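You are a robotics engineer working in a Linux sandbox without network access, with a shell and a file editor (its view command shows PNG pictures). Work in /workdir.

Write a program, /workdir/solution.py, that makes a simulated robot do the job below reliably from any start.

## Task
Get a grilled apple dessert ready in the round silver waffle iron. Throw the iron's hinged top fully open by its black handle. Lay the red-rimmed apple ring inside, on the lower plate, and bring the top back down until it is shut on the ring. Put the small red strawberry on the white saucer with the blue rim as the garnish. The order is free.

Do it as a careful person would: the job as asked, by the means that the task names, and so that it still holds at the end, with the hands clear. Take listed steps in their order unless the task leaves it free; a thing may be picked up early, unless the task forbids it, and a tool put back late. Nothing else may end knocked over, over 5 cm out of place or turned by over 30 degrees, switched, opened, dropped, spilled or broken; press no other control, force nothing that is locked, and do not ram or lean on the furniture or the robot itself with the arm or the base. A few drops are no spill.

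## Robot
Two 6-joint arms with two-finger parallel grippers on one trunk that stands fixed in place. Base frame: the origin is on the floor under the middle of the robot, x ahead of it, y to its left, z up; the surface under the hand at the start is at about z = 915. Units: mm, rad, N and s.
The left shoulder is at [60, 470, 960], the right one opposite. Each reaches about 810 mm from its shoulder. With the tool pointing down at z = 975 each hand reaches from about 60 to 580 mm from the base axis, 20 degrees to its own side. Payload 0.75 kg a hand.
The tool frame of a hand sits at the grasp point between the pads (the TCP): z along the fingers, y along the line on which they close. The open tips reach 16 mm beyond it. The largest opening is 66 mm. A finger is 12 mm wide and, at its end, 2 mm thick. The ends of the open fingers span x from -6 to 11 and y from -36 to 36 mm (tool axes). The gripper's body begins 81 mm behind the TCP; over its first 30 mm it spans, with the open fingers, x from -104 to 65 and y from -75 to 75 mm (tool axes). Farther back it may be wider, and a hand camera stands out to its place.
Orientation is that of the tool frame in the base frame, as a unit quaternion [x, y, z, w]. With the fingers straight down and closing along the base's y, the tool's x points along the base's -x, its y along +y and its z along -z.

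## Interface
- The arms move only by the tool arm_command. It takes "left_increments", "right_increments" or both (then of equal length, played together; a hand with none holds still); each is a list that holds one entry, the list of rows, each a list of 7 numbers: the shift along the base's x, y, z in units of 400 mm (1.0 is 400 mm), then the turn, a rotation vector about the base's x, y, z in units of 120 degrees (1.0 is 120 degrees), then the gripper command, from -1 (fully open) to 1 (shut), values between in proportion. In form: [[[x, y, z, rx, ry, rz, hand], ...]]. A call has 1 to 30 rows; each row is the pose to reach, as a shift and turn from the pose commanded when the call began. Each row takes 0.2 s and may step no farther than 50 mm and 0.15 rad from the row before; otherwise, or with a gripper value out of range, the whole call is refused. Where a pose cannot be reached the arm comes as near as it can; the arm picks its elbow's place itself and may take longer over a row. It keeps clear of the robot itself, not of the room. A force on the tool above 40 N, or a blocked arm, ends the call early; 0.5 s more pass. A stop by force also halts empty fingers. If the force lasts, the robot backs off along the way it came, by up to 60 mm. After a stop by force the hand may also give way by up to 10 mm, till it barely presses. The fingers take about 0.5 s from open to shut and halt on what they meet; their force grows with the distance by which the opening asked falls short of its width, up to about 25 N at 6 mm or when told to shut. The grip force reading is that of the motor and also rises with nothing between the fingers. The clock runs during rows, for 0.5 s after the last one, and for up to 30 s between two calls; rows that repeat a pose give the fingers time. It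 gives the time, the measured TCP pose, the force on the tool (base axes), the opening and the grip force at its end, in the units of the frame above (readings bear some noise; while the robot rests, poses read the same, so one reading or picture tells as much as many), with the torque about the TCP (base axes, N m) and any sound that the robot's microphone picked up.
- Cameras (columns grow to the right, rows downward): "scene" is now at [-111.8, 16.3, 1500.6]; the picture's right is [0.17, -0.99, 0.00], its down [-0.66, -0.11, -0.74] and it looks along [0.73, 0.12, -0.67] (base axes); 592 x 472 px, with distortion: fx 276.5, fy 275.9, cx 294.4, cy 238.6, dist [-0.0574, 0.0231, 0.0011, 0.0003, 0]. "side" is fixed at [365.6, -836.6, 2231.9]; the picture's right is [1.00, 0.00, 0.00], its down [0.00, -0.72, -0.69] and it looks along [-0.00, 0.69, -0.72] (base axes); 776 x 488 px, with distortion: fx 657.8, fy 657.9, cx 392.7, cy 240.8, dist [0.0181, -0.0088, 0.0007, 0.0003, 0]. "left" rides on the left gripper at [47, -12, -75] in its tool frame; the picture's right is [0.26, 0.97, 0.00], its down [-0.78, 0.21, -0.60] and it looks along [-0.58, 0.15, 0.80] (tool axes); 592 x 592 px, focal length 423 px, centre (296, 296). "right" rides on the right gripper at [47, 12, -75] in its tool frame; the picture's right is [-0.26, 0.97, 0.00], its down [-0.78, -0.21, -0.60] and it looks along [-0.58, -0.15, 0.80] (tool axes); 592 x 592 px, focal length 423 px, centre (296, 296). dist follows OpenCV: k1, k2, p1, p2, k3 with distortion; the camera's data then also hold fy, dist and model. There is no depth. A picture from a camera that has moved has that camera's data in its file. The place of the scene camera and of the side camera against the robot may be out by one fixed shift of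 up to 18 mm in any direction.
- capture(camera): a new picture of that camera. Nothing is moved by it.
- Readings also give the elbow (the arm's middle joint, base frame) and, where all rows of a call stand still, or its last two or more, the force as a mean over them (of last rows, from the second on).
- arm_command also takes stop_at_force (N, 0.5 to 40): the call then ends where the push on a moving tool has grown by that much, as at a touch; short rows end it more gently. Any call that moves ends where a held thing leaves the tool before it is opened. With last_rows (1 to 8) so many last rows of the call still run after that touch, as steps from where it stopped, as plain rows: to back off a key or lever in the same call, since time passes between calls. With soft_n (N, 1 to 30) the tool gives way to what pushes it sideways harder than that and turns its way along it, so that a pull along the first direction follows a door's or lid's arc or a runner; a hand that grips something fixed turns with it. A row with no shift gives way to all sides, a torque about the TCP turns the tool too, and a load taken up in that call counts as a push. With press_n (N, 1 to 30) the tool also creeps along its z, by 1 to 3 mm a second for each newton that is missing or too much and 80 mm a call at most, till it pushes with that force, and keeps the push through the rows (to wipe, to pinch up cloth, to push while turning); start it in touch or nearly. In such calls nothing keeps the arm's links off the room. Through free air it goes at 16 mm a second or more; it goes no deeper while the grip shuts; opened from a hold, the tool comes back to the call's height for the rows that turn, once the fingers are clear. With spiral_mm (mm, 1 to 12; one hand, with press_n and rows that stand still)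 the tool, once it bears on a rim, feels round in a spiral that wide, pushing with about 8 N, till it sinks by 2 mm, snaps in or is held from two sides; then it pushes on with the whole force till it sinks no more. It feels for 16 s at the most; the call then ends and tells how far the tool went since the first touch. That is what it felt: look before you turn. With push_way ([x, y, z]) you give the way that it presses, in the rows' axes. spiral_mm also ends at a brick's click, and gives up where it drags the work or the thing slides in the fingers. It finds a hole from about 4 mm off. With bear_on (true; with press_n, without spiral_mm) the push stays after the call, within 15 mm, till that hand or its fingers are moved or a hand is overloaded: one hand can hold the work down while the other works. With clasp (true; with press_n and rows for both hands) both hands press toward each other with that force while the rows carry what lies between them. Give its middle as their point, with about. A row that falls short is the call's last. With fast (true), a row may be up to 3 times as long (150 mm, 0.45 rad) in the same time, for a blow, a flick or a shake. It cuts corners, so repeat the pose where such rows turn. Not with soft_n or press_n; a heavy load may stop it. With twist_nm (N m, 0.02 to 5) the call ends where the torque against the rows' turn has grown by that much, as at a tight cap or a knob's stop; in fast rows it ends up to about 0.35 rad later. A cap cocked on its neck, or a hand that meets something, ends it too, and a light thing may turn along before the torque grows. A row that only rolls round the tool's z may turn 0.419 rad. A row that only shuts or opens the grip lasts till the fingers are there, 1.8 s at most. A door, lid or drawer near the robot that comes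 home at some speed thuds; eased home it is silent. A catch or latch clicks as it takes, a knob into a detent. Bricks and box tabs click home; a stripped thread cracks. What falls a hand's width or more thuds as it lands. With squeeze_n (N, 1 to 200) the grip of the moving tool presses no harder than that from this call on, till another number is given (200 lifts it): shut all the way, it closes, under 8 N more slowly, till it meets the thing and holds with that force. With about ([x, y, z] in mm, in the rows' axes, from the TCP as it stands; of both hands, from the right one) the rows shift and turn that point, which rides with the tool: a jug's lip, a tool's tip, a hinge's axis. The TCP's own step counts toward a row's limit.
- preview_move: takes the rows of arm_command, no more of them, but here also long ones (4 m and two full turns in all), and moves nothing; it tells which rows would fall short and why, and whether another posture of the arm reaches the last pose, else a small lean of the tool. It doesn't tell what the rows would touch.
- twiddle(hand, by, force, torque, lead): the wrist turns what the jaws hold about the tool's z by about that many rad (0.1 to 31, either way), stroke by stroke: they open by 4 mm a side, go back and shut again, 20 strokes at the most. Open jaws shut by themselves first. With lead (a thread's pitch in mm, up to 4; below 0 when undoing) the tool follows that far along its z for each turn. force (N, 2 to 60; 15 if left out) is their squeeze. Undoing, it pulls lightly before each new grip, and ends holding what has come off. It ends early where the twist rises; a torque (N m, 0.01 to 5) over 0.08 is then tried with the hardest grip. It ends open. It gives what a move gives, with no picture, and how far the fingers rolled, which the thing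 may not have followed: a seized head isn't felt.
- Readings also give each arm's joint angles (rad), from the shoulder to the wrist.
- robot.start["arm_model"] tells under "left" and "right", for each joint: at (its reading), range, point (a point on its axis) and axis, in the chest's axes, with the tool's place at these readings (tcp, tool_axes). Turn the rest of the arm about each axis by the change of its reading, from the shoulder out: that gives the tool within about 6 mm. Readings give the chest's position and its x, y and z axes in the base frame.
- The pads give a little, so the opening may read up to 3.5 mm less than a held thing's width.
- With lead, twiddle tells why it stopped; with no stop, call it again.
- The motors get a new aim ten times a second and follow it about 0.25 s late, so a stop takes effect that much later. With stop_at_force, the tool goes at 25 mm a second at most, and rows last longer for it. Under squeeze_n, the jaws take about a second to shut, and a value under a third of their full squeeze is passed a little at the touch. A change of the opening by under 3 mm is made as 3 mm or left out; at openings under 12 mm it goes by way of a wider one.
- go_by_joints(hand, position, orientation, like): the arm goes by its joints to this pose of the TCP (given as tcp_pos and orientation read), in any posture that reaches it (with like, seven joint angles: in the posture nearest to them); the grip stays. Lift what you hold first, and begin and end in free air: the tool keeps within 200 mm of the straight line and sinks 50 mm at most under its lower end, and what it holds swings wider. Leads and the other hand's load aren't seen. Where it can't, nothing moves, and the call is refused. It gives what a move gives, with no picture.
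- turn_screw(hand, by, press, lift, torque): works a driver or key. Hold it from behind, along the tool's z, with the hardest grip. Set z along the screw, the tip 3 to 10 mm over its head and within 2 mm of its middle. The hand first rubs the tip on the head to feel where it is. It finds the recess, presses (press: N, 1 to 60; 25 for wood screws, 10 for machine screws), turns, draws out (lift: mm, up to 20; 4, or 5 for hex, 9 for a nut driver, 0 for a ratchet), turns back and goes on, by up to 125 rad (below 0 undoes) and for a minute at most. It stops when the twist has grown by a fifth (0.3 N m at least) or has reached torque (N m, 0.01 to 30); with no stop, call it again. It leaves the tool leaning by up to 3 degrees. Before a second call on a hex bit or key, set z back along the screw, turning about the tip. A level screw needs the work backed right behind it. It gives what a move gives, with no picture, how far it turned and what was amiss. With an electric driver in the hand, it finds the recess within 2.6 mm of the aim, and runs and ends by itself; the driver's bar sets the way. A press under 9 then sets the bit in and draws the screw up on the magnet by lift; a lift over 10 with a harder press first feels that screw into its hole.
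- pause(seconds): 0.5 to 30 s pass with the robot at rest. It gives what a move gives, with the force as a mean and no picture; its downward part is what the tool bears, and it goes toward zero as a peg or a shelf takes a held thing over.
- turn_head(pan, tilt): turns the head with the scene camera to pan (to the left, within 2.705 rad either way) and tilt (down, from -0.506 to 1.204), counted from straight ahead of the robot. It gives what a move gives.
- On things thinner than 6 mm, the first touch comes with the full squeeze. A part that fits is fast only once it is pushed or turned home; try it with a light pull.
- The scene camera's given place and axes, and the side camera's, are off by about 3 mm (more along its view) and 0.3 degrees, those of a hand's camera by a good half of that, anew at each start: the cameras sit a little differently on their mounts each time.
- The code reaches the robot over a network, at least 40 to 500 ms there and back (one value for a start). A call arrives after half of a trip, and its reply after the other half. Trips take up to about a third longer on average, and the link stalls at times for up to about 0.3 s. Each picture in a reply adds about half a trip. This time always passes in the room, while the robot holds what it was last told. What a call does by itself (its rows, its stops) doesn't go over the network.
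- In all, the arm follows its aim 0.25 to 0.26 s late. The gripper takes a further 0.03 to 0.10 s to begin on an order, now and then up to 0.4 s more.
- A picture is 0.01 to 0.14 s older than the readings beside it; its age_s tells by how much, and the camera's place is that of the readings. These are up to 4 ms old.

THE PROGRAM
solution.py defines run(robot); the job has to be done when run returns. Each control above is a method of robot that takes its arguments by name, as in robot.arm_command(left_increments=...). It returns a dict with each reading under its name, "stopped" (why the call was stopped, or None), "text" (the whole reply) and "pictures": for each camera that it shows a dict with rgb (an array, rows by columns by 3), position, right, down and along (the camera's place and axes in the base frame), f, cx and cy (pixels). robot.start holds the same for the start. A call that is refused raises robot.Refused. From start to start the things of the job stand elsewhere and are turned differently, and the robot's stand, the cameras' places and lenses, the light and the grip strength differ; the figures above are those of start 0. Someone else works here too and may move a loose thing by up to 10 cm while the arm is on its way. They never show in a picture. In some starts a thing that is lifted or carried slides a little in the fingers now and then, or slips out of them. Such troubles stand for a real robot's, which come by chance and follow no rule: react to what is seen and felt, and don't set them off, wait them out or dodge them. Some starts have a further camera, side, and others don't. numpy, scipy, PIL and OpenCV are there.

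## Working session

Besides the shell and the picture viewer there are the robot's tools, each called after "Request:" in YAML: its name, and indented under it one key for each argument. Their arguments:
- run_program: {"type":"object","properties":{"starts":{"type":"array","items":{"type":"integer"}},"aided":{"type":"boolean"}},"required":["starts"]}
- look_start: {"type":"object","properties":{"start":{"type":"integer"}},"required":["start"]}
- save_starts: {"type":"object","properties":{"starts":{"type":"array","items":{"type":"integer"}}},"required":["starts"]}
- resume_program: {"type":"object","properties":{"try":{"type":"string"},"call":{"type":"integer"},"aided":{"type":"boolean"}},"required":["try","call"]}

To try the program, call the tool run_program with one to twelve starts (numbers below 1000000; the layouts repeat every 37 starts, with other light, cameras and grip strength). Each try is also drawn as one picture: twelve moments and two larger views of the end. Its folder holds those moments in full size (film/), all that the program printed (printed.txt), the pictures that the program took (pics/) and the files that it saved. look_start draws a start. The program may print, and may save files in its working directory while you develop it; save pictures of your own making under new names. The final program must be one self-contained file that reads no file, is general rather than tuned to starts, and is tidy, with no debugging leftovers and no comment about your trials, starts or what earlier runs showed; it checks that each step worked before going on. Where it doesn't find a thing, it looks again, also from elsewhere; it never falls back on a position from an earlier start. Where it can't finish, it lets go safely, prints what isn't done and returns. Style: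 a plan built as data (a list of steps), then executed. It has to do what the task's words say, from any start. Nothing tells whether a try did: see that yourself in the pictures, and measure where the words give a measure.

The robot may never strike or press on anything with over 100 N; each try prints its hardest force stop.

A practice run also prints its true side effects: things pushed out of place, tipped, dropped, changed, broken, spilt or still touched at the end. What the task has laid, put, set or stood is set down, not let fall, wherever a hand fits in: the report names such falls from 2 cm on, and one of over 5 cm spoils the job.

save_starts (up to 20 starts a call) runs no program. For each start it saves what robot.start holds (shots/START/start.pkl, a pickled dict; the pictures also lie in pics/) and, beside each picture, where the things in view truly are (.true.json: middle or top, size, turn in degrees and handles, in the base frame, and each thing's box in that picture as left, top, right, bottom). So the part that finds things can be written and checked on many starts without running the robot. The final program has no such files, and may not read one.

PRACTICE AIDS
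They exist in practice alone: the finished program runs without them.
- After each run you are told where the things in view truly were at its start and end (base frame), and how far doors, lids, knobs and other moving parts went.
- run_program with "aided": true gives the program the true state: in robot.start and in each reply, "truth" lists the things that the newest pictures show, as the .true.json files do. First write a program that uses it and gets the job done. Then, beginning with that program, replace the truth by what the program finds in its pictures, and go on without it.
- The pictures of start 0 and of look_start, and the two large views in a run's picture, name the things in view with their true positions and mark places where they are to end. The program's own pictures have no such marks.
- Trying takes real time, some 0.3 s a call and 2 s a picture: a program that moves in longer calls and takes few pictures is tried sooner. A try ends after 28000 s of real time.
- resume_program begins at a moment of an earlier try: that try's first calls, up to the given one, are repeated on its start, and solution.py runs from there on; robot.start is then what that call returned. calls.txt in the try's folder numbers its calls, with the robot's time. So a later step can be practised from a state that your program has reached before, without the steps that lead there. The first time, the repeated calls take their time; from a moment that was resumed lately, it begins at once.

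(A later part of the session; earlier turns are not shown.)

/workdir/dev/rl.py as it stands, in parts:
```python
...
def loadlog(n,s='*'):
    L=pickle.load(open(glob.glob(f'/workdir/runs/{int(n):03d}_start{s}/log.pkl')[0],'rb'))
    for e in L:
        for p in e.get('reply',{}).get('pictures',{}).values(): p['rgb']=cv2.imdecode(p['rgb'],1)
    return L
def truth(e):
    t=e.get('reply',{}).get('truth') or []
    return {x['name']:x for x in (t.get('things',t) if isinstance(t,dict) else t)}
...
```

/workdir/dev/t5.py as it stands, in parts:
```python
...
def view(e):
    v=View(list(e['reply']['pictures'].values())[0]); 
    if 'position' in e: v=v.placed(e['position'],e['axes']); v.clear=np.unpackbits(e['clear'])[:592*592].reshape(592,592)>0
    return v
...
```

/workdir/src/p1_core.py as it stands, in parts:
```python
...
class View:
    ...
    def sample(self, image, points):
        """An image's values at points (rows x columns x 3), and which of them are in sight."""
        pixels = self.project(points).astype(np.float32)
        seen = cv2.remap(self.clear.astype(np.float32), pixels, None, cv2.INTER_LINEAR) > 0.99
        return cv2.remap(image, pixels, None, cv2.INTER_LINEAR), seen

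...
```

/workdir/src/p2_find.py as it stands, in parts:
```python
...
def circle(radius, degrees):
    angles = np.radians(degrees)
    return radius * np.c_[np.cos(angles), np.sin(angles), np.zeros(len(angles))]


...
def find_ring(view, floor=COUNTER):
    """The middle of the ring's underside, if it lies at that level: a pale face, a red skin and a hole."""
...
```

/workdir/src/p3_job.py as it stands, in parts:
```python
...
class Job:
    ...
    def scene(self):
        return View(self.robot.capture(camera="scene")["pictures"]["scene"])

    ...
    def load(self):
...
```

```bash
cd /workdir/src; cat p3_job.py; echo ------; cat x1.py; echo ------; cat x2.py; echo -----; cat harness.py; echo ----; cat ../dev/rl.py
```

```text
# ------------------------------------------------------------------------------------------ skills

# grip: the middle of the pads above the thing's foot; across: from its middle, along the closing line.
Food = namedtuple("Food", "name find grip across opening widths most_tilt")
BERRY = Food("strawberry", find_berry, BERRY_WAIST, 0.0, 48.0, (20, 36), 46)
RING = Food("apple ring", find_ring, 4.0, 22.3, 38.0, (17, 31), 32)
GENTLE, FIRM = 4.5, 15.0
LEVEL = np.array([[0, 0, 1.0], [-1, 0, 0], [0, -1, 0]])
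HALF_WAY = 52.0
BAR_DEPTH = 5.0


class Job:
    def __init__(self, robot):
        self.robot = robot
        self.survey = Survey()
        self.left, self.right = self.hands = [Hand(robot, side, self.survey) for side in ("left", "right")]
        self.iron = None

    # Getting about and searching

    def travel(self, hand, position, axes, height=COUNTER + 170):
        """Goes to a pose at no less than that height."""
        start, start_axes = hand.pose
        if apart(start, position) > 110:
            if start[2] < height - 15:
                hand.move(hand.within_reach(np.r_[start[:2], height], start_axes), start_axes)
            if position[2] < height - 15:
                hand.move(hand.within_reach(np.r_[position[:2], height], axes), axes)
        hand.move(hand.within_reach(position, axes), axes)

    def park(self, hand):
        place = hand.chain.shoulder + [160, 70 * np.sign(hand.chain.shoulder[1]), 220]
        if np.linalg.norm(hand.pose[0] - place) > 40:
            self.travel(hand, place, attitude(0, 0))

    def scene(self):
        return View(self.robot.capture(camera="scene")["pictures"]["scene"])

    def get_bearings(self):
        for hand in self.hands:
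            self.park(hand)
        self.survey.reference = self.scene()
        for hand in self.hands:
            hand.look()

    def search(self, name, find):
        found = find(self.survey.corrected(self.scene()))
        if found is None:
            raise Setback(f"the {name} is nowhere to be seen")
        return found

    # The food

    def grip_pose(self, hand, food, foot, tilt, side=1):
        """The pose in which the fingers hold a thing that rests at that place."""
        axes = attitude(hand.heading(foot), tilt)
        lean = np.radians(tilt)
        tip_height = 1.7 + TIP_HALF_WIDTH * np.sin(lean)
        beyond = (food.grip - tip_height) / np.cos(lean)
        return foot + food.grip * UP + side * food.across * axes[:, 1] - (TIP - beyond) * axes[:, 2], axes

    def tilt_for(self, hand, food, foot):
        """The least tilt with which the hand reaches a thing at that place and can look at it."""
        for tilt in range(14, 61, 2):
            position, axes = self.grip_pose(hand, food, foot, tilt)
            if max(np.linalg.norm(hand.wrist(position - back * axes[:, 2], axes)) for back in (0, 70)) <= REACH:
                return tilt
        return 90

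    def pick(self, hand, food, foot, tilt, side):
        hand.fingers(FULLY_OPEN)
        for back in (150, 70):
            position, axes = self.grip_pose(hand, food, foot, tilt, 0)
            self.travel(hand, position - back * axes[:, 2], axes)
            foot = food.find(hand.look(), foot[2])
            note("pick look", foot)
            if foot is None:
                raise Setback(f"the {food.name} isn't where it was")
        position, axes = self.grip_pose(hand, food, foot, tilt, side)
        hand.fingers(food.opening)
        hand.move(position - (10 + food.grip * 2) * axes[:, 2], axes, pace=12, within=0.7)
        peek(hand, "above")
        hand.move(position, axes, pace=4, within=1.2)
        peek(hand, "at")
        width = hand.fingers(0, GENTLE)
        peek(hand, "held")
        hand.move(position - 55 / axes[2, 2] * -axes[:, 2], axes, pace=12)
        peek(hand, "lifted")

    def set_down(self, hand, food, foot, tilt, side):
        position, axes = self.grip_pose(hand, food, foot, tilt, side)
        hand.move(position - 12 * axes[:, 2], axes, pace=12, within=1.0)
        peek(hand, "over")
        hand.move(position, axes, pace=3, within=1.5)
        peek(hand, "down")
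        hand.fingers(food.opening)
        hand.move(position - 70 * axes[:, 2], axes, pace=8)
        hand.fingers(FULLY_OPEN)

    def garnish(self):
        berry, saucer = self.search(BERRY.name, find_berry), self.search("saucer", find_saucer)
        tilt, _, hand = min((max(self.tilt_for(h, BERRY, berry), self.tilt_for(h, BERRY, saucer)), h.side, h) for h in self.hands)
        note("garnish", hand.side, tilt, berry, saucer)
        self.pick(hand, BERRY, berry, tilt, 0)
        for back in (110, 55):
            position, axes = self.grip_pose(hand, BERRY, saucer + SAUCER_WELL * UP, tilt, 0)
            self.travel(hand, position + back * UP, axes, COUNTER + 70)
            seen = find_saucer(hand.look())
            note("saucer", seen)
            saucer = saucer if seen is None else seen
        self.set_down(hand, BERRY, saucer + SAUCER_WELL * UP, tilt, 0)
        note("berry", find_berry(hand.look(), COUNTER + SAUCER_WELL))
        self.park(hand)

    def load(self):
        hand = self.left
        self.park(hand)
        ring = self.search(RING.name, find_ring)
        plate = np.r_[self.iron[:2], PLATE]
        tilt = max(self.tilt_for(hand, RING, ring), self.tilt_for(hand, RING, plate))
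        side = -np.sign(attitude(hand.heading(ring), 0)[:, 1] @ (plate - ring))
        note("load", tilt, side, ring)
        self.pick(hand, RING, ring, tilt, side)
        position, axes = self.grip_pose(hand, RING, plate, tilt, side)
        self.travel(hand, position - 40 * axes[:, 2], axes, position[2] + 38)
        hand.look()
        self.set_down(hand, RING, plate, tilt, side)
        note("ring", find_ring(hand.look(), PLATE))

    # The lid

    def view_iron(self):
        """A hand picture from in front of the iron and above it."""
        axes = attitude(self.iron[2], 10)
        self.travel(self.left, iron_points(self.iron, [-245, -40, 1185])[0, 0], axes)
        self.left.fingers(FULLY_OPEN)
        return self.left.look()

    def bar_at(self, lid_angle):
        return iron_points(self.iron, BAR, lid_angle)[0, 0]

    def handle_axes(self, pitch):
        """Fingers above and below the bar, swung out of the arm's plane so that the wrist stays bent."""
        bearing = self.left.heading(self.bar_at(WIDE_OPEN)) - self.iron[2]
        side = 1 if bearing < 0 else -1
        swing = bearing + side * (13.5 + np.degrees(self.survey.errors("left")[4]))
        return turn("z", self.iron[2]) @ turn("y", pitch) @ turn("z", swing) @ LEVEL * [-side, -side, 1]

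    def top_pitch(self):
        """The steepest pitch at which the hand reaches the handle of the open lid."""
        for pitch in range(10, -16, -2):
            axes = self.handle_axes(pitch)
            if np.linalg.norm(self.left.wrist(self.bar_at(WIDE_OPEN) - BAR_DEPTH * axes[:, 2], axes)) <= REACH:
                break
        return pitch

    def handle_pose(self, lid_angle, upper, back=0.0):
        axes = self.handle_axes(self.top_pitch() if upper else np.interp(lid_angle, [0, HALF_WAY], [38, 48]))
        return self.bar_at(lid_angle) - (BAR_DEPTH + back) * axes[:, 2], axes

    def arc(self, start, end, upper):
        angles = start + (end - start) * eased(int(abs(end - start) / 2.2) + 4)
        self.left.follow([self.handle_pose(angle, upper) for angle in angles], loaded=True)
------


def experiment(robot):
    j = Job(robot); h = j.left
    j.get_bearings()
    j.garnish()
    j.iron = j.search("iron", find_shut_iron); note('iron', j.iron)
    j.iron = find_shut_iron(j.view_iron()); note('iron', j.iron, find_shut_iron.score)
    j.travel(h, *j.handle_pose(0, False, 70)); h.look()
    h.fingers(36)
    h.move(*j.handle_pose(0, False, 25), pace=12, within=1.5); h.move(*j.handle_pose(0, False), pace=6, within=1.5); peek(h, 'at bar')
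    h.fingers(0, FIRM); j.arc(0, HALF_WAY, False); peek(h, 'half')
    h.fingers(26); peek(h, 'loose')
    h.move(*j.handle_pose(HALF_WAY, True), pace=5, within=1.5); peek(h, 'turned')
    h.fingers(0, FIRM); j.arc(HALF_WAY, WIDE_OPEN, True); peek(h, 'top')
    h.fingers(34); peek(h, 'let go')
    h.move(*j.handle_pose(WIDE_OPEN, True, 35), pace=5)
    bar = find_bar(h.look(), j.iron, WIDE_OPEN); note('bar', bar, find_bar.score, j.bar_at(100), lid_angle_at(j.iron, bar))
    h.move(*j.handle_pose(WIDE_OPEN, True, 140), pace=20)
    j.view_iron()
    j.load()
    j.view_iron()
    h.fingers(40)
    j.travel(h, *j.handle_pose(WIDE_OPEN, True, 140))
    h.move(*j.handle_pose(WIDE_OPEN, True, 45), pace=15, within=2)
    bar = find_bar(h.look(), j.iron, WIDE_OPEN); a = lid_angle_at(j.iron, bar); note('bar', bar, find_bar.score, j.bar_at(100), a)
    h.move(*j.handle_pose(a, True), pace=6, within=1.5); peek(h, 'at bar')
    for b in (88, 75, HALF_WAY):
        h.fingers(0, FIRM); j.arc(a, b, True); peek(h, 'arc'); a = b
        h.fingers(26); peek(h, 'loose')
    h.move(*j.handle_pose(HALF_WAY, False), pace=5, within=1.5); peek(h, 'turned')
    h.fingers(0, FIRM); j.arc(HALF_WAY, 5, False); peek(h, 'low')
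    h.fingers(26); peek(h, 'loose')
    j.arc(5, 0, False); peek(h, 'shut'); h.fingers(40); peek(h, 'open')
    h.move(*j.handle_pose(0, False, 70), pace=8)
    note('iron', find_shut_iron(j.view_iron()), find_shut_iron.score)
    j.park(h)
------


def experiment(robot):
    j = Job(robot); h = j.left
    j.get_bearings()
    foot = j.search("ring", find_ring)
    for tilt, off, sq in ((14, 20, 4.5), (14, 24, 4.5), (14, 28, 4.5), (24, 21, 4.5), (34, 21, 4.5), (14, 14, 4.5)):
        p, R = j.grip_pose(h, RING, foot, tilt, 0)
        j.travel(h, p - 140 * R[:, 2], R); h.look()
        h.move(p - 70 * R[:, 2], R); foot = find_ring(h.look())
        p, R = j.grip_pose(h, RING, foot, tilt, 0)
        u = turn('z', h.heading(foot))[:, 0]
        p = p - off * u
        h.move(p - 6 * u - 12 * R[:, 2], R, pace=12, within=0.7)
        h.move(p - 6 * u, R, pace=3, within=1)
        h.move(p, R, pace=2, within=1)
        e = h.pose[0] - p
        peek(h, f'at {tilt} {off}')
        w = h.fingers(0, sq); peek(h, 'held')
        try:
            h.move(p - 20 * R[:, 2], R, pace=6); w2 = h.width
            h.move(p - 20 * R[:, 2] + [-40, 20, 0], R, pace=20); h.move(p - 20 * R[:, 2], R, pace=20); peek(h, 'moved')
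        except Setback as s: print(s); w2 = 0
        w3 = h.width
        h.move(p - 8 * u + UP, R, pace=4, within=1.5); w4 = h.fingers(66)
        print(tilt, off, 'err', e, foot, w, w2, w3, w4)
        if w4 < 65.5:
            print('lifted', h.fingers(66, 200))
            if h.width < 65.5: print('via 60', h.fingers(60, 4.5), h.fingers(66))
            if h.width < 65.5: print('via 62', h.fingers(62, 200), LOG[-1]['reply']['left_gripper_force'], h.fingers(66))
        h.move(p - 14 * u - 40 * R[:, 2], R, pace=6)
-----


# ======================================================== DEV HARNESS
import pickle, time, traceback
np.set_printoptions(precision=1, suppress=True, linewidth=200)
LOG = []
def slim(r):
    r = dict(r)
    if 'pictures' in r:
        r['pictures'] = {c: {**p, 'rgb': cv2.imencode('.jpg', p['rgb'], [1, 96, cv2.IMWRITE_JPEG_SAMPLING_FACTOR, cv2.IMWRITE_JPEG_SAMPLING_FACTOR_444])[1]} for c, p in r['pictures'].items() if c != 'side' or 'taken' in r}
    return r
def note(*a):
    s = ' '.join(str(round(x, 2)) if isinstance(x, float) else str(x) for x in a)
    LOG.append(dict(kind='note', text=s))
def peek(hand, tag):
    hand.robot.capture(camera=hand.side); LOG[-1]['tag'] = tag
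class Spy:
    def __init__(s, robot):
        s.r = robot; s.start = robot.start; s.Refused = robot.Refused
        LOG.append(dict(kind='start', reply=slim(robot.start)))
    def __getattr__(s, name):
        def call(**kw):
            r = getattr(s.r, name)(**kw)
            LOG.append(dict(kind=name, args=kw, reply=slim(r), tag=''))
            return r
        return call
def _wrap():
    look, follow, learn = Hand.look, Hand.follow, Survey.learn
    def look2(h):
        v = look(h); e = [x for x in LOG if x['kind'] == 'capture'][-1]
        e.update(tag='look', position=v.position, axes=v.axes, clear=np.packbits(v.clear), state=h.survey.state.copy(), pose=h.pose, q=h.joints, mount=h.mount - h.given_mount[0], ok=h.survey.ok, jump=h.survey.jump)
        return v
    def learn2(s, side, place):
        a = place(s.errors(side)); s.ok = learn(s, side, place); b = place(s.errors(side))
        s.jump = np.r_[b.position - a.position, np.degrees(vector(b.axes @ a.axes.T))]
        return s.ok
    def follow2(h, poses, **k):
        q0, qa0 = h.joints, h.chain.inverse(*h.aim, h.joints)
        try: follow(h, poses, **k)
        finally: LOG[-1].update(q0=q0, qa0=qa0, q=h.joints, qa=h.chain.inverse(*h.aim, h.joints), qd=h.joints_for(*poses[-1], h.joints), rows=len(poses), goal=poses[-1], pose=h.pose, lagerr=h.lag_errors.copy(), side=h.side, loaded=k.get('loaded', False))
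    Hand.look, Hand.follow, Survey.learn = look2, follow2, learn2
_wrap()
_run = globals().get('experiment') or run
def run(robot):
    try: _run(Spy(robot))
    except Exception: print(traceback.format_exc()[-700:])
    finally: pickle.dump(LOG, open('log.pkl', 'wb'))
----
import pickle,cv2,numpy as np,glob,sys
np.set_printoptions(precision=1,suppress=True,linewidth=200)
def loadlog(n,s='*'):
    L=pickle.load(open(glob.glob(f'/workdir/runs/{int(n):03d}_start{s}/log.pkl')[0],'rb'))
    for e in L:
        for p in e.get('reply',{}).get('pictures',{}).values(): p['rgb']=cv2.imdecode(p['rgb'],1)
    return L
def truth(e):
    t=e.get('reply',{}).get('truth') or []
    return {x['name']:x for x in (t.get('things',t) if isinstance(t,dict) else t)}
def tstr(e):
    T=truth(e); o=[]
    if 'waffle iron lid' in T: o.append(f"lid {T['waffle iron lid']['now']}")
    for n,k in(('waffle iron','I'),('apple ring','R'),('hulled strawberry','B'),('china saucer','S')):
        if n in T: o.append(k+str([int(x) for x in T[n]['centre']]).replace(' ','')+(f"t{T[n]['tilt']}" if T[n].get('tilt') else '')+(f"y{T[n]['yaw']}" if k=='I' and T[n]['yaw']!=-90 else ''))
    return ' '.join(o)
def listing(L,a=0,b=10**9,moves=True):
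    for i,e in enumerate(L):
        if not a<=i<=b: continue
        if e['kind']=='note': print(i,'#',e['text'])
        elif e['kind']=='capture': print(i,'pic',e['args']['camera'],e['tag'],*((e['ok'],e['jump']) if 'ok' in e else ()),tstr(e))
        elif e['kind']=='arm_command' and (moves or e['reply']['stopped']):
            sd=[k for k in e['args'] if 'incr' in k][0].split('_')[0]; r=e['reply']
            if 'goal' in e: print(i,sd[0],'L' if e['loaded'] else '',e['goal'][0].round(),'err',e['pose'][0]-e['goal'][0],'F',np.array(r[sd+'_wrist_force']).round(),'w',r[sd+'_width'],r['stopped'] or '')
            else: print(i,sd[0],'w',r[sd+'_width'],r[sd+'_gripper_force'],r['stopped'] or '')
def show(L,idx,out='/workdir/dev/m1.png',cols=4,scale=0.6,gamma=0.8):
    from mont import mont
    ims=[]
    for i in idx:
        e=L[i]; p=list(e['reply']['pictures'].values())[0]
        im=np.clip(255*(p['rgb'][:,:,::-1]/255.)**gamma,0,255).astype(np.uint8).copy()
        cv2.putText(im,f"{i} {e['tag']}",(5,20),0,0.7,(0,255,0),2); ims.append(im)
    cv2.imwrite(out,mont(ims,cols,scale))
if __name__=='__main__':
    L=loadlog(sys.argv[1],sys.argv[2]); listing(L,*[int(x) for x in sys.argv[3:]])
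```

```bash
cd /workdir; ls; ls runs; ls shots | head -50 | tr '\n' ' '; cat shots/0/pics/*scene.true.json 2>/dev/null | head -120 | tr -d ' \n'; echo; cat runs/009*/printed.txt; cat runs/010*/printed.txt
```

```text
dev
pics
runs
shots
solution.py
src
start0
003_start0
004_start0
005_start11
005_start2
005_start8
006_start13
006_start4
007_start0
008_start0
009_start0
010_start0
0 1 10 11 12 13 14 15 16 17 18 19 2 20 21 22 23 24 25 26 27 28 29 3 30 31 32 33 34 35 36 37 38 39 4 5 6 7 8 9 {"time_s":0.0,"things":[{"name":"waffleironlid","centre":[543.0,510.0,1001.0],"handles":[[407.0,510.0,997.0]],"moves":"turns","axis":[0.0,1.0,0.0],"pivot":[662.0,510.0,992.0],"now":-0.0,"shut_open":[0.0,100.0],"box":[141,178,210,229]},{"name":"applering","centre":[453.0,296.0,919.0],"size":[72.0,68.0,8.0],"yaw":-15.0,"tilt":0,"foot_top_z":[915.0,923.0],"box":[221,234,246,251]},{"name":"hulledstrawberry","centre":[341.0,114.0,930.0],"size":[31.0,31.0,30.0],"yaw":-30.0,"tilt":0,"foot_top_z":[915.0,945.0],"box":[279,271,291,282]},{"name":"chinasaucer","centre":[342.0,-52.0,927.0],"size":[140.0,140.0,24.0],"yaw":136.0,"tilt":0,"foot_top_z":[915.0,939.0],"box":[321,261,376,304]},{"name":"waffleironpowerbutton","centre":[421.0,532.0,940.0],"handles":[[418.0,532.0,940.0]],"moves":"slides","axis":[1.0,0.0,0.0],"now":-0.0,"shut_open":[0.0,3.0],"box":[153,232,159,238]},{"name":"waffleiron","centre":[553.0,510.0,957.0],"size":[210.0,255.0,85.0],"yaw":-90.0,"tilt":0,"foot_top_z":[915.0,1000.0],"box":[148,176,215,240]},{"name":"frotherstartbutton","centre":[606.0,-460.0,946.0],"handles":[[606.0,-460.0,949.0]],"moves":"slides","axis":[0.0,0.0,-1.0],"now":-0.0,"shut_open":[0.0,3.0],"box":[478,228,485,233]},{"name":"frotherjug","centre":[680.0,-485.0,1005.0],"size":[141.0,92.0,125.0],"yaw":-90.0,"tilt":0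,"foot_top_z":[943.0,1068.0],"box":[459,177,520,226]},{"name":"candledrawer","centre":[490.0,425.0,777.0],"handles":[[278.0,423.0,800.0]],"moves":"slides","axis":[-1.0,0.0,0.0],"now":0.0,"shut_open":[0.0,384.0],"box":[73,276,305,332]},{"name":"milkfrother","centre":[666.0,-460.0,929.0],"size":[124.0,152.0,28.0],"yaw":-90.0,"tilt":0,"foot_top_z":[915.0,943.0],"box":[451,206,494,241]},{"name":"corncup","centre":[587.0,-241.0,953.0],"size":[105.0,70.0,75.0],"yaw":-140.0,"tilt":0,"foot_top_z":[915.0,990.0],"box":[394,206,427,237]},{"name":"spicedrawer","centre":[490.0,-325.0,777.0],"handles":[[278.0,-327.0,800.0]],"moves":"slides","axis":[-1.0,0.0,0.0],"now":0.0,"shut_open":[0.0,384.0],"box":[305,310,596,373]}]}
14 14 err [ 0.1 -0.2 -0.6] [452.7 300.  915. ] 64.4 64.4 64.4
Traceback (most recent call last):
  File "solution.py", line 857, in run
    try: _run(Spy(robot))
         ~~~~^^^^^^^^^^^^
  File "solution.py", line 799, in experiment
    p, R = j.grip_pose(h, RING, foot, tilt, 0)
           ~~~~~~~~~~~^^^^^^^^^^^^^^^^^^^^^^^^
  File "solution.py", line 681, in grip_pose
    axes = attitude(hand.heading(foot), tilt)
                    ~~~~~~~~~~~~^^^^^^
  File "solution.py", line 357, in heading
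    offset = point - self.chain.shoulder
             ~~~~~~^~~~~~~~~~~~~~~~~~~~~
TypeError: unsupported operand type(s) for -: 'NoneType' and 'float'

14 20 err [-0.2 -0.6 -0.1] [452.9 299.9 915. ] 61.2 61.2 61.2 65.9
14 24 err [ 0.2 -0.3  0.2] [445.1 302.8 915. ] 0.0 0.0 0.0 65.5
14 28 err [0.  0.1 0.4] [463.4 296.2 915. ] 0.0 0.0 0.0 65.9
24 21 err [-0.2 -0.6 -0.3] [475.2 291.3 915. ] 0.0 0.0 0.0 65.9
34 21 err [ 0.5  0.3 -0.2] [493.9 282.2 915. ] 0.0 0.0 0.0 65.9
14 14 err [ 0.5  0.4 -0.6] [513.7 277.5 915. ] 0.0 0.0 0.0 65.5
```

```bash
cd /workdir/dev; ls; python3 rl.py 10 0 | head -150
```

```text
a1.py
a10.py
a11.py
a12.py
a13.py
a14.py
a15.py
a16.py
a17.py
a18.py
a2.py
a3.py
a4.py
a5.py
a6.py
a7.py
a8.py
a8.txt
a9.py
base0.py
base1.py
cal.pkl
cam.py
e1.py
e2.py
e3.py
gt.py
ironcams.pkl
kin.py
ld.py
lg.py
m1.png
m2.png
map.npy
mk_map.py
mont.py
reg.py
rl.py
summ.py
t1.py
t2.py
t3.py
t4.py
t5.py
1 l  [ 220.  540. 1180.] err [-0.7  0.6  4.7] F [  2.  -1. -10.] w 65.9 
2 r  [ 220. -540. 1180.] err [-0.6  1.3  1. ] F [ 9. -1.  8.] w 65.9 
3 pic scene  lid -0.0 I[553,510,957] R[453,296,919] B[341,114,930] S[342,-52,927]
4 pic left look True [ 3.4  2.2 -2.5 -0.1  0.2 -1.9] lid -0.0 I[553,510,957] R[453,296,919] B[341,114,930] S[342,-52,927]
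5 pic right look True [ 4.9 -0.1 -2.4  0.5 -2.6  2.3] lid -0.0 I[553,510,957] R[453,296,919] B[341,114,930] S[342,-52,927]
6 pic scene  lid -0.0 I[553,510,957] R[453,296,919] B[341,114,930] S[342,-52,927]
7 l  [ 419.  314. 1085.] err [-0.8  1.9 -2.8] F [-11.   5.  -6.] w 65.9 
8 l  [ 419.  314. 1069.] err [-1.4 -1.3 -1.3] F [ 2. -2.  8.] w 65.9 
9 pic left look True [-0.6  5.2  3.9  0.5  0.1 -0. ] lid -0.0 I[553,510,957] R[453,296,919] B[341,114,930] S[342,-52,927]
10 l  [ 435.  307. 1002.] err [-0.9 -1.2  0.2] F [ 2. -1.  7.] w 65.9 
11 pic left look True [-0.1  0.1 -0.2 -0.  -0.1  0. ] lid -0.0 I[553,510,957] R[453,296,919] B[341,114,930] S[342,-52,927]
12 l  [423. 313. 945.] err [-1.8 -2.7  0.4] F [ 1. -1.  8.] w 65.9 
13 l  [423. 313. 945.] err [-0.2  0.1 -1.6] F [-14.   6.  -3.] w 65.9 
14 l  [423. 313. 945.] err [ 0.9 -0.3  2.8] F [-1. -1. -9.] w 65.9 
15 l  [423. 313. 945.] err [1.  0.8 0.7] F [2. 1. 5.] w 65.9 
16 l  [426. 312. 934.] err [-0.8  0.4 -0.5] F [ 2. -1.  7.] w 65.9 
17 l  [426. 312. 934.] err [-0.8  0.2 -1.1] F [-14.   7.  -0.] w 65.9 
18 l  [426. 312. 934.] err [ 0.9 -1.1  1.7] F [ 3. -1. -8.] w 65.9 
19 l  [426. 312. 934.] err [ 0.2 -0.7  0.5] F [ 1. -1.  7.] w 65.9 
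20 l  [431. 309. 934.] err [-1.7  0.4 -1.2] F [-17.   9.   2.] w 65.9 
21 l  [431. 309. 934.] err [ 0.8 -0.2 -1.1] F [-14.   5.  -3.] w 65.9 
22 l  [431. 309. 934.] err [1.8 0.4 1.7] F [16. -7.  0.] w 65.9 
23 l  [431. 309. 934.] err [-0.2 -0.6 -0.1] F [5. 0. 7.] w 65.9 
24 pic left at 14 20 lid -0.0 I[553,510,957] R[453,296,919] B[341,114,930] S[342,-52,927]
25 l w 61.2 3.6 
26 pic left held lid -0.0 I[553,510,957] R[453,295,919] B[341,114,930] S[342,-52,927]
27 l  [427. 311. 953.] err [-0.6 -0.3 -1.5] F [ -1.   0. -11.] w 61.2 
28 l  [387. 331. 953.] err [ 1.  -1.8  3.9] F [14. -7.  1.] w 61.2 
29 l  [427. 311. 953.] err [ 0.   0.2 -0.6] F [-14.   8.  -5.] w 61.2 
30 pic left moved lid -0.0 I[553,510,957] R[449,297,939] B[341,114,930] S[342,-52,927]
31 l  [424. 313. 935.] err [-0.7  0.3 -1. ] F [ 3. -1.  7.] w 61.2 
32 l w 65.9 0.1 
33 l  [409. 319. 972.] err [ 0.3 -0.9 -0.5] F [  1.   1. -11.] w 65.9 
34 l  [ 418.  315. 1069.] err [ 0.3  1.5 -1.4] F [-14.   6.  -9.] w 65.9 
35 pic left look True [-0.1 -0.3 -0.1  0.   0.1 -0. ] lid -0.0 I[553,510,957] R[445,299,919] B[341,114,930] S[342,-52,927]
36 l  [ 434.  308. 1002.] err [-1.4 -0.5  1.7] F [ 3. -1.  6.] w 65.9 
37 pic left look True [ 0.   0.2  0.1 -0.  -0.1  0. ] lid -0.0 I[553,510,957] R[445,299,919] B[341,114,930] S[342,-52,927]
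38 l  [412. 317. 945.] err [ 1.4 -0.4  2.5] F [16. -6.  1.] w 65.9 
39 l  [412. 317. 945.] err [-1.8  1.  -2.9] F [-1.  0.  4.] w 65.9 
40 l  [412. 317. 945.] err [-0.1  0.6 -0.4] F [-0. -1. -9.] w 65.9 
41 l  [412. 317. 945.] err [ 1.2 -0.4  0.2] F [-14.   6.  -4.] w 65.9 
42 l  [414. 316. 934.] err [ 1.  -0.2  1.3] F [2. 0. 9.] w 65.9 
43 l  [414. 316. 934.] err [-0.2  0.  -0.4] F [ 1. -1.  5.] w 65.9 
44 l  [420. 314. 934.] err [ 0.2 -0.3  0.2] F [-14.   6.  -3.] w 65.9 
45 pic left at 14 24 lid -0.0 I[553,510,957] R[445,299,919] B[341,114,930] S[342,-52,927]
46 l w 0.0 19.5 
47 pic left held lid -0.0 I[553,510,957] R[464,293,919] B[341,114,930] S[342,-52,927]
48 l  [415. 316. 953.] err [ 0.6 -0.1 -1.5] F [ -0.  -0. -10.] w 0.0 
49 l  [375. 336. 953.] err [ 0.8 -1.4  1.4] F [14. -8.  2.] w 0.0 
50 l  [415. 316. 953.] err [-0.8  1.7 -0.1] F [-13.   7.  -4.] w 0.0 
51 pic left moved lid -0.0 I[553,510,957] R[464,293,919] B[341,114,930] S[342,-52,927]
52 l  [412. 317. 935.] err [-1.9 -0.4 -2.5] F [ 4. -1. 12.] w 0.0 
53 l  [412. 317. 935.] err [3.1 1.4 2.7] F [ 4. -2. -7.] w 0.0 
54 l  [412. 317. 935.] err [-1.4 -0.6 -1.1] F [ 4. -1.  5.] w 0.0 
55 l  [412. 317. 935.] err [-0.9 -0.3 -1.2] F [-12.   5.  -4.] w 0.0 
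56 l w 65.5 0.0 
57 l  [398. 323. 972.] err [-0.4 -1.1 -1. ] F [  0.  -1. -10.] w 65.5 
58 l  [ 411.  318. 1069.] err [0.3 2.3 0.8] F [-14.   7.  -9.] w 65.5 
59 pic left look True [-0.2 -0.1 -0.   0.   0.  -0. ] lid -0.0 I[553,510,957] R[464,293,919] B[341,114,930] S[342,-52,927]
60 l  [ 426.  311. 1002.] err [-0.7 -0.3  0.5] F [ 3. -1.  7.] w 65.5 
61 pic left look True [-0.1 -0.  -0.2 -0.  -0.   0. ] lid -0.0 I[553,510,957] R[464,293,919] B[341,114,930] S[342,-52,927]
62 l  [426. 312. 945.] err [-0.5 -2.4 -0.2] F [ 2. -1.  8.] w 65.5 
63 l  [426. 312. 945.] err [-0.1 -0.2  0.2] F [11. -5. -2.] w 65.5 
64 l  [429. 311. 934.] err [0.4 0.8 0.3] F [ 1. -1.  7.] w 65.5 
65 l  [434. 309. 934.] err [ 1.  -0.   1.4] F [-14.   6.  -2.] w 65.5 
66 l  [434. 309. 934.] err [ 1.4  0.1 -0.1] F [-13.   6.  -2.] w 65.5 
67 l  [434. 309. 934.] err [0.  0.1 0.4] F [16. -7. -1.] w 65.5 
68 pic left at 14 28 lid -0.0 I[553,510,957] R[464,293,919] B[341,114,930] S[342,-52,927]
69 l w 0.0 7.6 
70 pic left held lid -0.0 I[553,510,957] R[477,288,919] B[341,114,930] S[342,-52,927]
71 l  [430. 311. 953.] err [-0.9  0.6 -0.8] F [  0.  -0. -10.] w 0.0 
72 l  [390. 331. 953.] err [ 0.4 -0.1  0. ] F [14. -8.  1.] w 0.0 
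73 l  [430. 311. 953.] err [-0.1 -1.7  1.3] F [-14.   8.  -4.] w 0.0 
74 pic left moved lid -0.0 I[553,510,957] R[477,288,919] B[341,114,930] S[342,-52,927]
75 l  [427. 312. 935.] err [ 0.4  0.7 -0. ] F [ 3. -2.  7.] w 0.0 
76 l w 65.9 0.1 
77 l  [413. 318. 972.] err [ 0.7  1.  -0.8] F [  0.   0. -10.] w 65.9 
78 l  [ 405.  321. 1062.] err [-0.6  0.6  0.2] F [  1.   0. -10.] w 65.9 
79 pic left look True [-0.3 -0.2 -0.2 -0.   0.  -0. ] lid -0.0 I[553,510,957] R[477,288,919] B[341,114,930] S[342,-52,927]
80 l  [431. 310. 998.] err [-0.1 -1.   0.5] F [ 1. -2.  9.] w 65.9 
81 pic left look True [ 0.   0.2 -0.  -0.1 -0.   0. ] lid -0.0 I[553,510,957] R[477,288,919] B[341,114,930] S[342,-52,927]
82 l  [440. 306. 945.] err [-0.2  1.6 -0.7] F [ 2. -2.  8.] w 65.9 
83 l  [440. 306. 945.] err [ 0.6 -0.1  1. ] F [-9.  5. -0.] w 65.9 
84 l  [440. 306. 945.] err [ 1.1 -0.4 -0.1] F [16. -7. -0.] w 65.9 
85 l  [440. 306. 945.] err [-0.7 -0.2 -1.1] F [ 9. -6. -4.] w 65.9 
86 l  [444. 305. 934.] err [-1.4 -0.3  1.4] F [-9.  4.  2.] w 65.9 
87 l  [444. 305. 934.] err [-0.1 -0.6 -1. ] F [-10.   5.   1.] w 65.9 
88 l  [444. 305. 934.] err [1.3 0.4 0.1] F [ -1.  -1. -10.] w 65.9 
89 l  [444. 305. 934.] err [-1.3  2.3 -0.6] F [16. -6. -2.] w 65.9 
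90 l  [450. 302. 934.] err [-1.5  0.  -1.5] F [-15.   8.  -1.] w 65.9 
91 l  [450. 302. 934.] err [-0.2 -0.6 -0.3] F [ 2. -1. -6.] w 65.9 
92 pic left at 24 21 lid -0.0 I[553,510,957] R[477,288,919] B[341,114,930] S[342,-52,927]
93 l w 0.0 0.1 
94 pic left held lid -0.0 I[553,510,957] R[495,278,919] B[341,114,930] S[342,-52,927]
95 l  [442. 305. 952.] err [ 2.1 -0.9  1.4] F [15. -6. -2.] w 0.0 
96 l  [402. 325. 952.] err [ 1.2 -2.5  2.5] F [16. -6.  0.] w 0.0 
97 l  [442. 305. 952.] err [-2.9  1.3 -1.1] F [-13.   7.  -4.] w 0.0 
98 pic left moved lid -0.0 I[553,510,957] R[495,278,919] B[341,114,930] S[342,-52,927]
99 l  [443. 305. 935.] err [-1.5 -0.2 -2.3] F [-3.  2. 11.] w 0.0 
100 l  [443. 305. 935.] err [ 2.6 -0.2  4.1] F [ -1.   1. -10.] w 0.0 
101 l  [443. 305. 935.] err [1.3 1.4 1.7] F [15. -8.  0.] w 0.0 
102 l  [443. 305. 935.] err [ 0.2  1.5 -2.4] F [ 2. -0.  8.] w 0.0 
103 l w 65.9 0.1 
104 l  [422. 314. 970.] err [ 1.  -1.3 -1.1] F [16. -6. -1.] w 65.9 
105 l  [ 395.  326. 1049.] err [0.3 0.4 1.4] F [11. -6.  2.] w 65.9 
106 pic left look True [ 0.4 -0.1  0.2  0.   0.  -0. ] lid -0.0 I[553,510,957] R[495,278,919] B[341,114,930] S[342,-52,927]
107 l  [431. 311. 991.] err [ 1.7  0.9 -0. ] F [2. 1. 7.] w 65.9 
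108 pic left look True [-0.5  0.1 -0.1  0.  -0.   0. ] lid -0.0 I[553,510,957] R[495,278,919] B[341,114,930] S[342,-52,927]
109 l  [454. 299. 943.] err [-2.4 -0.2 -1.5] F [-13.   5.  -0.] w 65.9 
110 l  [454. 299. 943.] err [ 0.5  1.5 -0.4] F [-13.   6.  -1.] w 65.9 
111 l  [454. 299. 943.] err [1.8 0.2 1.3] F [  1.   0. -10.] w 65.9 
112 l  [454. 299. 943.] err [ 0.9 -0.4  1.2] F [16. -8. -2.] w 65.9 
113 l  [460. 297. 933.] err [-0.   0.   0.6] F [-12.   6.   1.] w 65.9 
114 l  [466. 294. 933.] err [-0.7  1.  -0.9] F [-15.   6.  -1.] w 65.9 
115 l  [466. 294. 933.] err [ 0.5  0.3 -0.2] F [-14.   7.  -2.] w 65.9 
116 pic left at 34 21 lid -0.0 I[553,510,957] R[495,278,919] B[341,114,930] S[342,-52,927]
117 l w 0.0 19.2 
118 pic left held lid -0.0 I[553,510,957] R[514,273,919] B[341,114,930] S[342,-52,927]
119 l  [456. 299. 950.] err [-1.8 -0.7 -1.3] F [16. -6. -3.] w 0.0 
120 l  [416. 319. 950.] err [-1.1 -1.3  0.4] F [14. -8. -0.] w 0.0 
121 l  [456. 299. 950.] err [1.8 0.1 1.4] F [-14.   6.  -2.] w 0.0 
122 pic left moved lid -0.0 I[553,510,957] R[514,273,919] B[341,114,930] S[342,-52,927]
123 l  [459. 298. 934.] err [-1.5  0.1 -1.4] F [ 3. -1.  8.] w 0.0 
124 l  [459. 298. 934.] err [-0.2 -0.5 -0.9] F [-14.   7.  -3.] w 0.0 
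125 l w 65.9 0.0 
126 l  [433. 309. 966.] err [0.9 0.9 1.5] F [16. -6. -2.] w 65.9 
127 l  [ 459.  297. 1069.] err [-0.2 -1.4 -0.2] F [-16.   8. -10.] w 65.9 
128 pic left look True [ 0.2  0.1 -0.5  0.   0.1  0. ] lid -0.0 I[553,510,957] R[514,273,919] B[341,114,930] S[342,-52,927]
129 l  [ 475.  290. 1002.] err [ 0.7  1.  -0.5] F [ 3. -1.  7.] w 65.9 
130 pic left look True [-0.2  0.4  0.2 -0.  -0.1  0. ] lid -0.0 I[553,510,957] R[514,273,919] B[341,114,930] S[342,-52,927]
131 l  [489. 288. 945.] err [-1.1  1.8 -0.6] F [ 2. -2.  6.] w 65.9 
132 l  [489. 288. 945.] err [ 0.3  0.  -0.7] F [-16.   7.  -3.] w 65.9 
133 l  [489. 288. 945.] err [-0.2 -1.5 -1. ] F [19. -8.  1.] w 65.9 
134 l  [489. 288. 945.] err [-0.2  0.1 -0.2] F [16. -6. -2.] w 65.9 
135 l  [492. 287. 934.] err [-0.3  0.7  2. ] F [ 0. -1.  6.] w 65.9 
136 l  [492. 287. 934.] err [ 0.   0.2 -0.5] F [ 4. -1.  6.] w 65.9 
137 l  [497. 284. 934.] err [-1.7  0.5 -1.7] F [-17.   6.  -3.] w 65.9 
138 l  [497. 284. 934.] err [ 0.5  0.4 -0.6] F [-13.   5.   0.] w 65.9 
139 pic left at 14 14 lid -0.0 I[553,510,957] R[519,271,919] B[341,114,930] S[342,-52,927]
140 l w 0.0 2.7 
141 pic left held lid -0.0 I[553,510,957] R[544,262,919] B[341,114,930] S[342,-52,927]
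142 l  [493. 286. 953.] err [ 0.7  0.1 -1.4] F [ -0.   0. -10.] w 0.0 
143 l  [453. 306. 953.] err [ 0.6 -1.7  2.1] F [18. -7.  1.] w 0.0 
144 l  [493. 286. 953.] err [-1.4 -0.8 -0.7] F [-17.   8.  -5.] w 0.0 
145 pic left moved lid -0.0 I[553,510,957] R[544,262,919] B[341,114,930] S[342,-52,927]
146 l  [490. 288. 935.] err [ 0.6  2.8 -2.6] F [ 3. -2. 10.] w 0.0 
147 l  [490. 288. 935.] err [1.4 1.5 1.1] F [ -2.   2. -11.] w 0.0 
148 l  [490. 288. 935.] err [-1.1 -1.   0.9] F [19. -7.  0.] w 0.0 
149 l  [490. 288. 935.] err [0.  0.  0.3] F [-17.   5.  -3.] w 0.0 
150 l w 65.5 0.0 
```

```bash
cd /workdir/dev; cat t5.py | head -40; cat ld.py; cat mont.py; python3 - <<'E'
import json,glob,collections
c=collections.Counter()
for f in glob.glob('/workdir/shots/*/pics/*scene.true.json'):
    for t in json.load(open(f))['things']:
        if t['name'] in('apple ring','hulled strawberry','china saucer','waffle iron'): c[(t['name'],tuple(t['size']))]+=1
print(c)
E
python3 rl.py 9 0 | tail -22; python3 -c "import matplotlib; print(matplotlib.__version__)"
```

```text
exec(open('ld.py').read())
from rl import loadlog,truth,show
from mont import mont
def view(e):
    v=View(list(e['reply']['pictures'].values())[0]); 
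    if 'position' in e: v=v.placed(e['position'],e['axes']); v.clear=np.unpackbits(e['clear'])[:592*592].reshape(592,592)>0
    return v
if __name__=='__main__':
  ims=[]
  for n,pick in ((8,(-6,-5,-1)),(10,(3,5,-1))):
    L=loadlog(n,0); E=[e for e in L if e.get('tag')=='look']
    for k in pick:
        e=E[k]; v=view(e); f=find_ring(v); yaw=truth(e)['apple ring']['yaw']
        g=np.arange(-42,42,0.2); P=lattice(g,g,[0]).reshape(len(g),len(g),3)[:,:,[1,0,2]]*[1,-1,1]@turn('z',yaw).T+f+[0,0,4]
        im=v.sample(v.rgb,P)[0][:,:,::-1].astype(np.uint8).copy()
        for r in (33,36): cv2.circle(im,(210,210),r*5,(0,255,0),1)
        ims.append(im); print(yaw,(v.position-f)@turn('z',yaw))
  cv2.imwrite('m1.png',mont(ims,3,1.1))
import sys,time
for f in ('p1_core','p2_find'): exec(open(f'/workdir/src/{f}.py').read())
np.set_printoptions(precision=1,suppress=True,linewidth=200)
import pickle, cv2, numpy as np, sys
def mont(ims, cols, scale=1):
    h=max(i.shape[0] for i in ims); w=max(i.shape[1] for i in ims)
    rows=(len(ims)+cols-1)//cols
    M=np.zeros((rows*h,cols*w,3),np.uint8)
    for k,i in enumerate(ims):
        M[k//cols*h:k//cols*h+i.shape[0],k%cols*w:k%cols*w+i.shape[1]]=i
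    if scale!=1: M=cv2.resize(M,None,fx=scale,fy=scale,interpolation=cv2.INTER_AREA if scale<1 else cv2.INTER_CUBIC)
    return M
if __name__=='__main__':
    cam=sys.argv[1]; ims=[]
    for s in sys.argv[3:]:
        d=pickle.load(open(f'shots/{s}/start.pkl','rb'))
        i=d['pictures'][cam]['rgb'][:,:,::-1].copy()
        cv2.putText(i,s,(5,20),0,0.7,(0,255,0),2); ims.append(i)
    cv2.imwrite(sys.argv[2],mont(ims,3))
Counter({('apple ring', (72.0, 68.0, 8.0)): 40, ('hulled strawberry', (31.0, 31.0, 30.0)): 40, ('china saucer', (140.0, 140.0, 24.0)): 40, ('waffle iron', (210.0, 255.0, 85.0)): 40})
18 l  [426. 312. 934.] err [-0.2 -0.3  1. ] F [  0.   1. -11.] w 65.9 
19 l  [426. 312. 934.] err [ 0.3 -0.1  2.4] F [11. -4. -3.] w 65.9 
20 l  [437. 307. 934.] err [-0.8 -0.1 -1.4] F [-14.   7.  -3.] w 65.9 
21 l  [437. 307. 934.] err [ 0.1 -0.2 -0.6] F [-14.   5.  -3.] w 65.9 
22 pic left at 14 14 lid -0.0 I[553,510,957] R[455,295,919] B[341,114,930] S[342,-52,927]
23 l w 64.4 3.7 
24 pic left held lid -0.0 I[553,510,957] R[456,295,919] B[341,114,930] S[342,-52,927]
25 l  [430. 310. 963.] err [0.7 0.7 1.8] F [ 1. -0. -9.] w 64.4 
26 pic left up lid -0.0 I[553,510,957] R[449,299,950] B[341,114,930] S[342,-52,927]
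27 l  [390. 330. 963.] err [1.8 0.4 1.2] F [15. -8.  2.] w 64.4 
28 l  [430. 310. 963.] err [-0.1 -0.4 -3.2] F [-14.   8.  -5.] w 64.4 
29 pic left moved lid -0.0 I[553,510,957] R[448,298,945] B[341,114,930] S[342,-52,927]
30 l  [429. 310. 935.] err [-1.2 -1.4 -1.1] F [1. 0. 8.] w 64.4 
31 l  [429. 310. 935.] err [-1.2 -1.1 -1.1] F [-13.   6.  -3.] w 64.4 
32 l  [429. 310. 935.] err [1.1 0.3 2.3] F [ -0.   0. -11.] w 64.4 
33 l  [429. 310. 935.] err [-0.2  1.2  1.8] F [ 8. -4. -4.] w 64.4 
34 l w 64.4 3.7 
35 l  [415. 316. 972.] err [-0.  -1.1 -0.4] F [  2.   1. -11.] w 64.4 
36 l  [ 418.  315. 1069.] err [-1.8  0.5 -1.5] F [-12.   4. -11.] w 64.4 
37 pic left look True [-0.2 -0.3  0.3  0.1  0.1 -0. ] lid -0.0 I[553,510,957] R[435,303,1054] B[341,114,930] S[342,-52,927]
38 l  [ 434.  308. 1002.] err [ 0.4 -1.  -0.9] F [ 2. -2.  7.] w 64.4 
39 pic left look True [-0.1 -0.2 -0.7 -0.1 -0.1  0.1] lid -0.0 I[553,510,957] R[453,296,986] B[341,114,930] S[342,-52,927]Traceback (most recent call last):
  File "<string>", line 1, in <module>
    import matplotlib; print(matplotlib.__version__)
    ^^^^^^^^^^^^^^^^^
ModuleNotFoundError: No module named 'matplotlib'
```

```bash
cd /workdir/dev; cat > t6.py <<'E'
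exec(open('t5.py').read().split("if __name__")[0])
def profile(v,f,yaw,z,r0,r1,ch,sign):
    th=np.arange(0,360,2.); rs=np.arange(r0,r1,0.1)
    P=f+[0,0,z]+np.stack([circle(r,th+yaw) for r in rs])
    im=ch(v.rgb).astype(np.float32)
    c,seen=v.sample(im,P)
    g=sign*np.gradient(cv2.GaussianBlur(c,(0,0),sigmaX=0.7,sigmaY=3),axis=0)
    r=rs[g.argmax(0)]; r[~seen.all(0)]=np.nan
    return th,r
rows=[]
for n in (8,10):
    L=loadlog(n,0)
    for e in [e for e in L if e.get('tag')=='look']:
        v=view(e); f=find_ring(v)
        if f is None or v.position[2]>1120: continue
        yaw=truth(e)['apple ring']['yaw']
        th,r=profile(v,f,yaw,8,31,41,lambda a:a[...,1],-1)
        ok=np.isfinite(r); a=np.radians(th[ok])
        ks=[1,2,3,4,5,6,7,8,9,10,11,12,13,14,15,16,18,20]
        A=np.column_stack([np.ones(len(a))]+[fn(k*a) for k in ks for fn in(np.cos,np.sin)])
        c=np.linalg.solve(A.T@A+0.5*np.diag(np.r_[0,np.ones(A.shape[1]-1)]),A.T@r[ok])
        amp=np.hypot(c[1::2],c[2::2]); ph=np.degrees(np.arctan2(c[2::2],c[1::2]))/ks
        print(n,yaw,ok.mean().round(2),'r',c[0].round(2),' '.join(f'{k}:{x:.2f}@{p:.0f}' for k,x,p in zip(ks,amp,ph) if x>0.09))
E
python3 t6.py
```

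```text
8 -15.0 1.0 r 34.84 1:0.31@5 16:0.25@0
8 -15.0 1.0 r 34.83 1:0.29@8 16:0.26@0
8 -14.0 1.0 r 34.8 1:0.29@8 3:0.09@-49 16:0.25@0
8 -14.0 1.0 r 34.81 1:0.34@5 2:0.11@-0 16:0.24@-0
8 -15.0 1.0 r 34.75 1:0.31@8 2:0.09@4 16:0.24@1
8 -15.0 1.0 r 34.79 1:0.33@8 2:0.11@3 16:0.25@0
8 -15.0 1.0 r 34.74 1:0.23@11 16:0.27@1
8 -15.0 1.0 r 34.73 1:0.22@7 16:0.27@1
8 -15.0 1.0 r 34.72 1:0.22@13 16:0.26@1
10 -15.0 1.0 r 34.84 1:0.32@6 16:0.25@0
10 -14.0 0.84 r 34.83 1:0.24@4 2:0.14@4 3:0.10@-48 16:0.26@0
10 -20.0 1.0 r 34.87 1:0.28@17 2:0.14@12 16:0.23@-0
10 -22.0 1.0 r 35.03 1:0.26@13 2:0.16@9 3:0.11@-47 16:0.23@0
10 -22.0 1.0 r 34.91 1:0.27@22 2:0.23@9 3:0.15@-45 16:0.22@0
10 -24.0 1.0 r 35.06 1:0.24@20 2:0.27@21 3:0.18@-37 16:0.22@-1
10 -24.0 1.0 r 35.07 1:0.23@24 2:0.41@17 3:0.24@-44 4:0.10@12 16:0.23@-0
10 -20.0 1.0 r 34.83 1:0.29@15 2:0.15@13 3:0.09@-44 16:0.24@0
```

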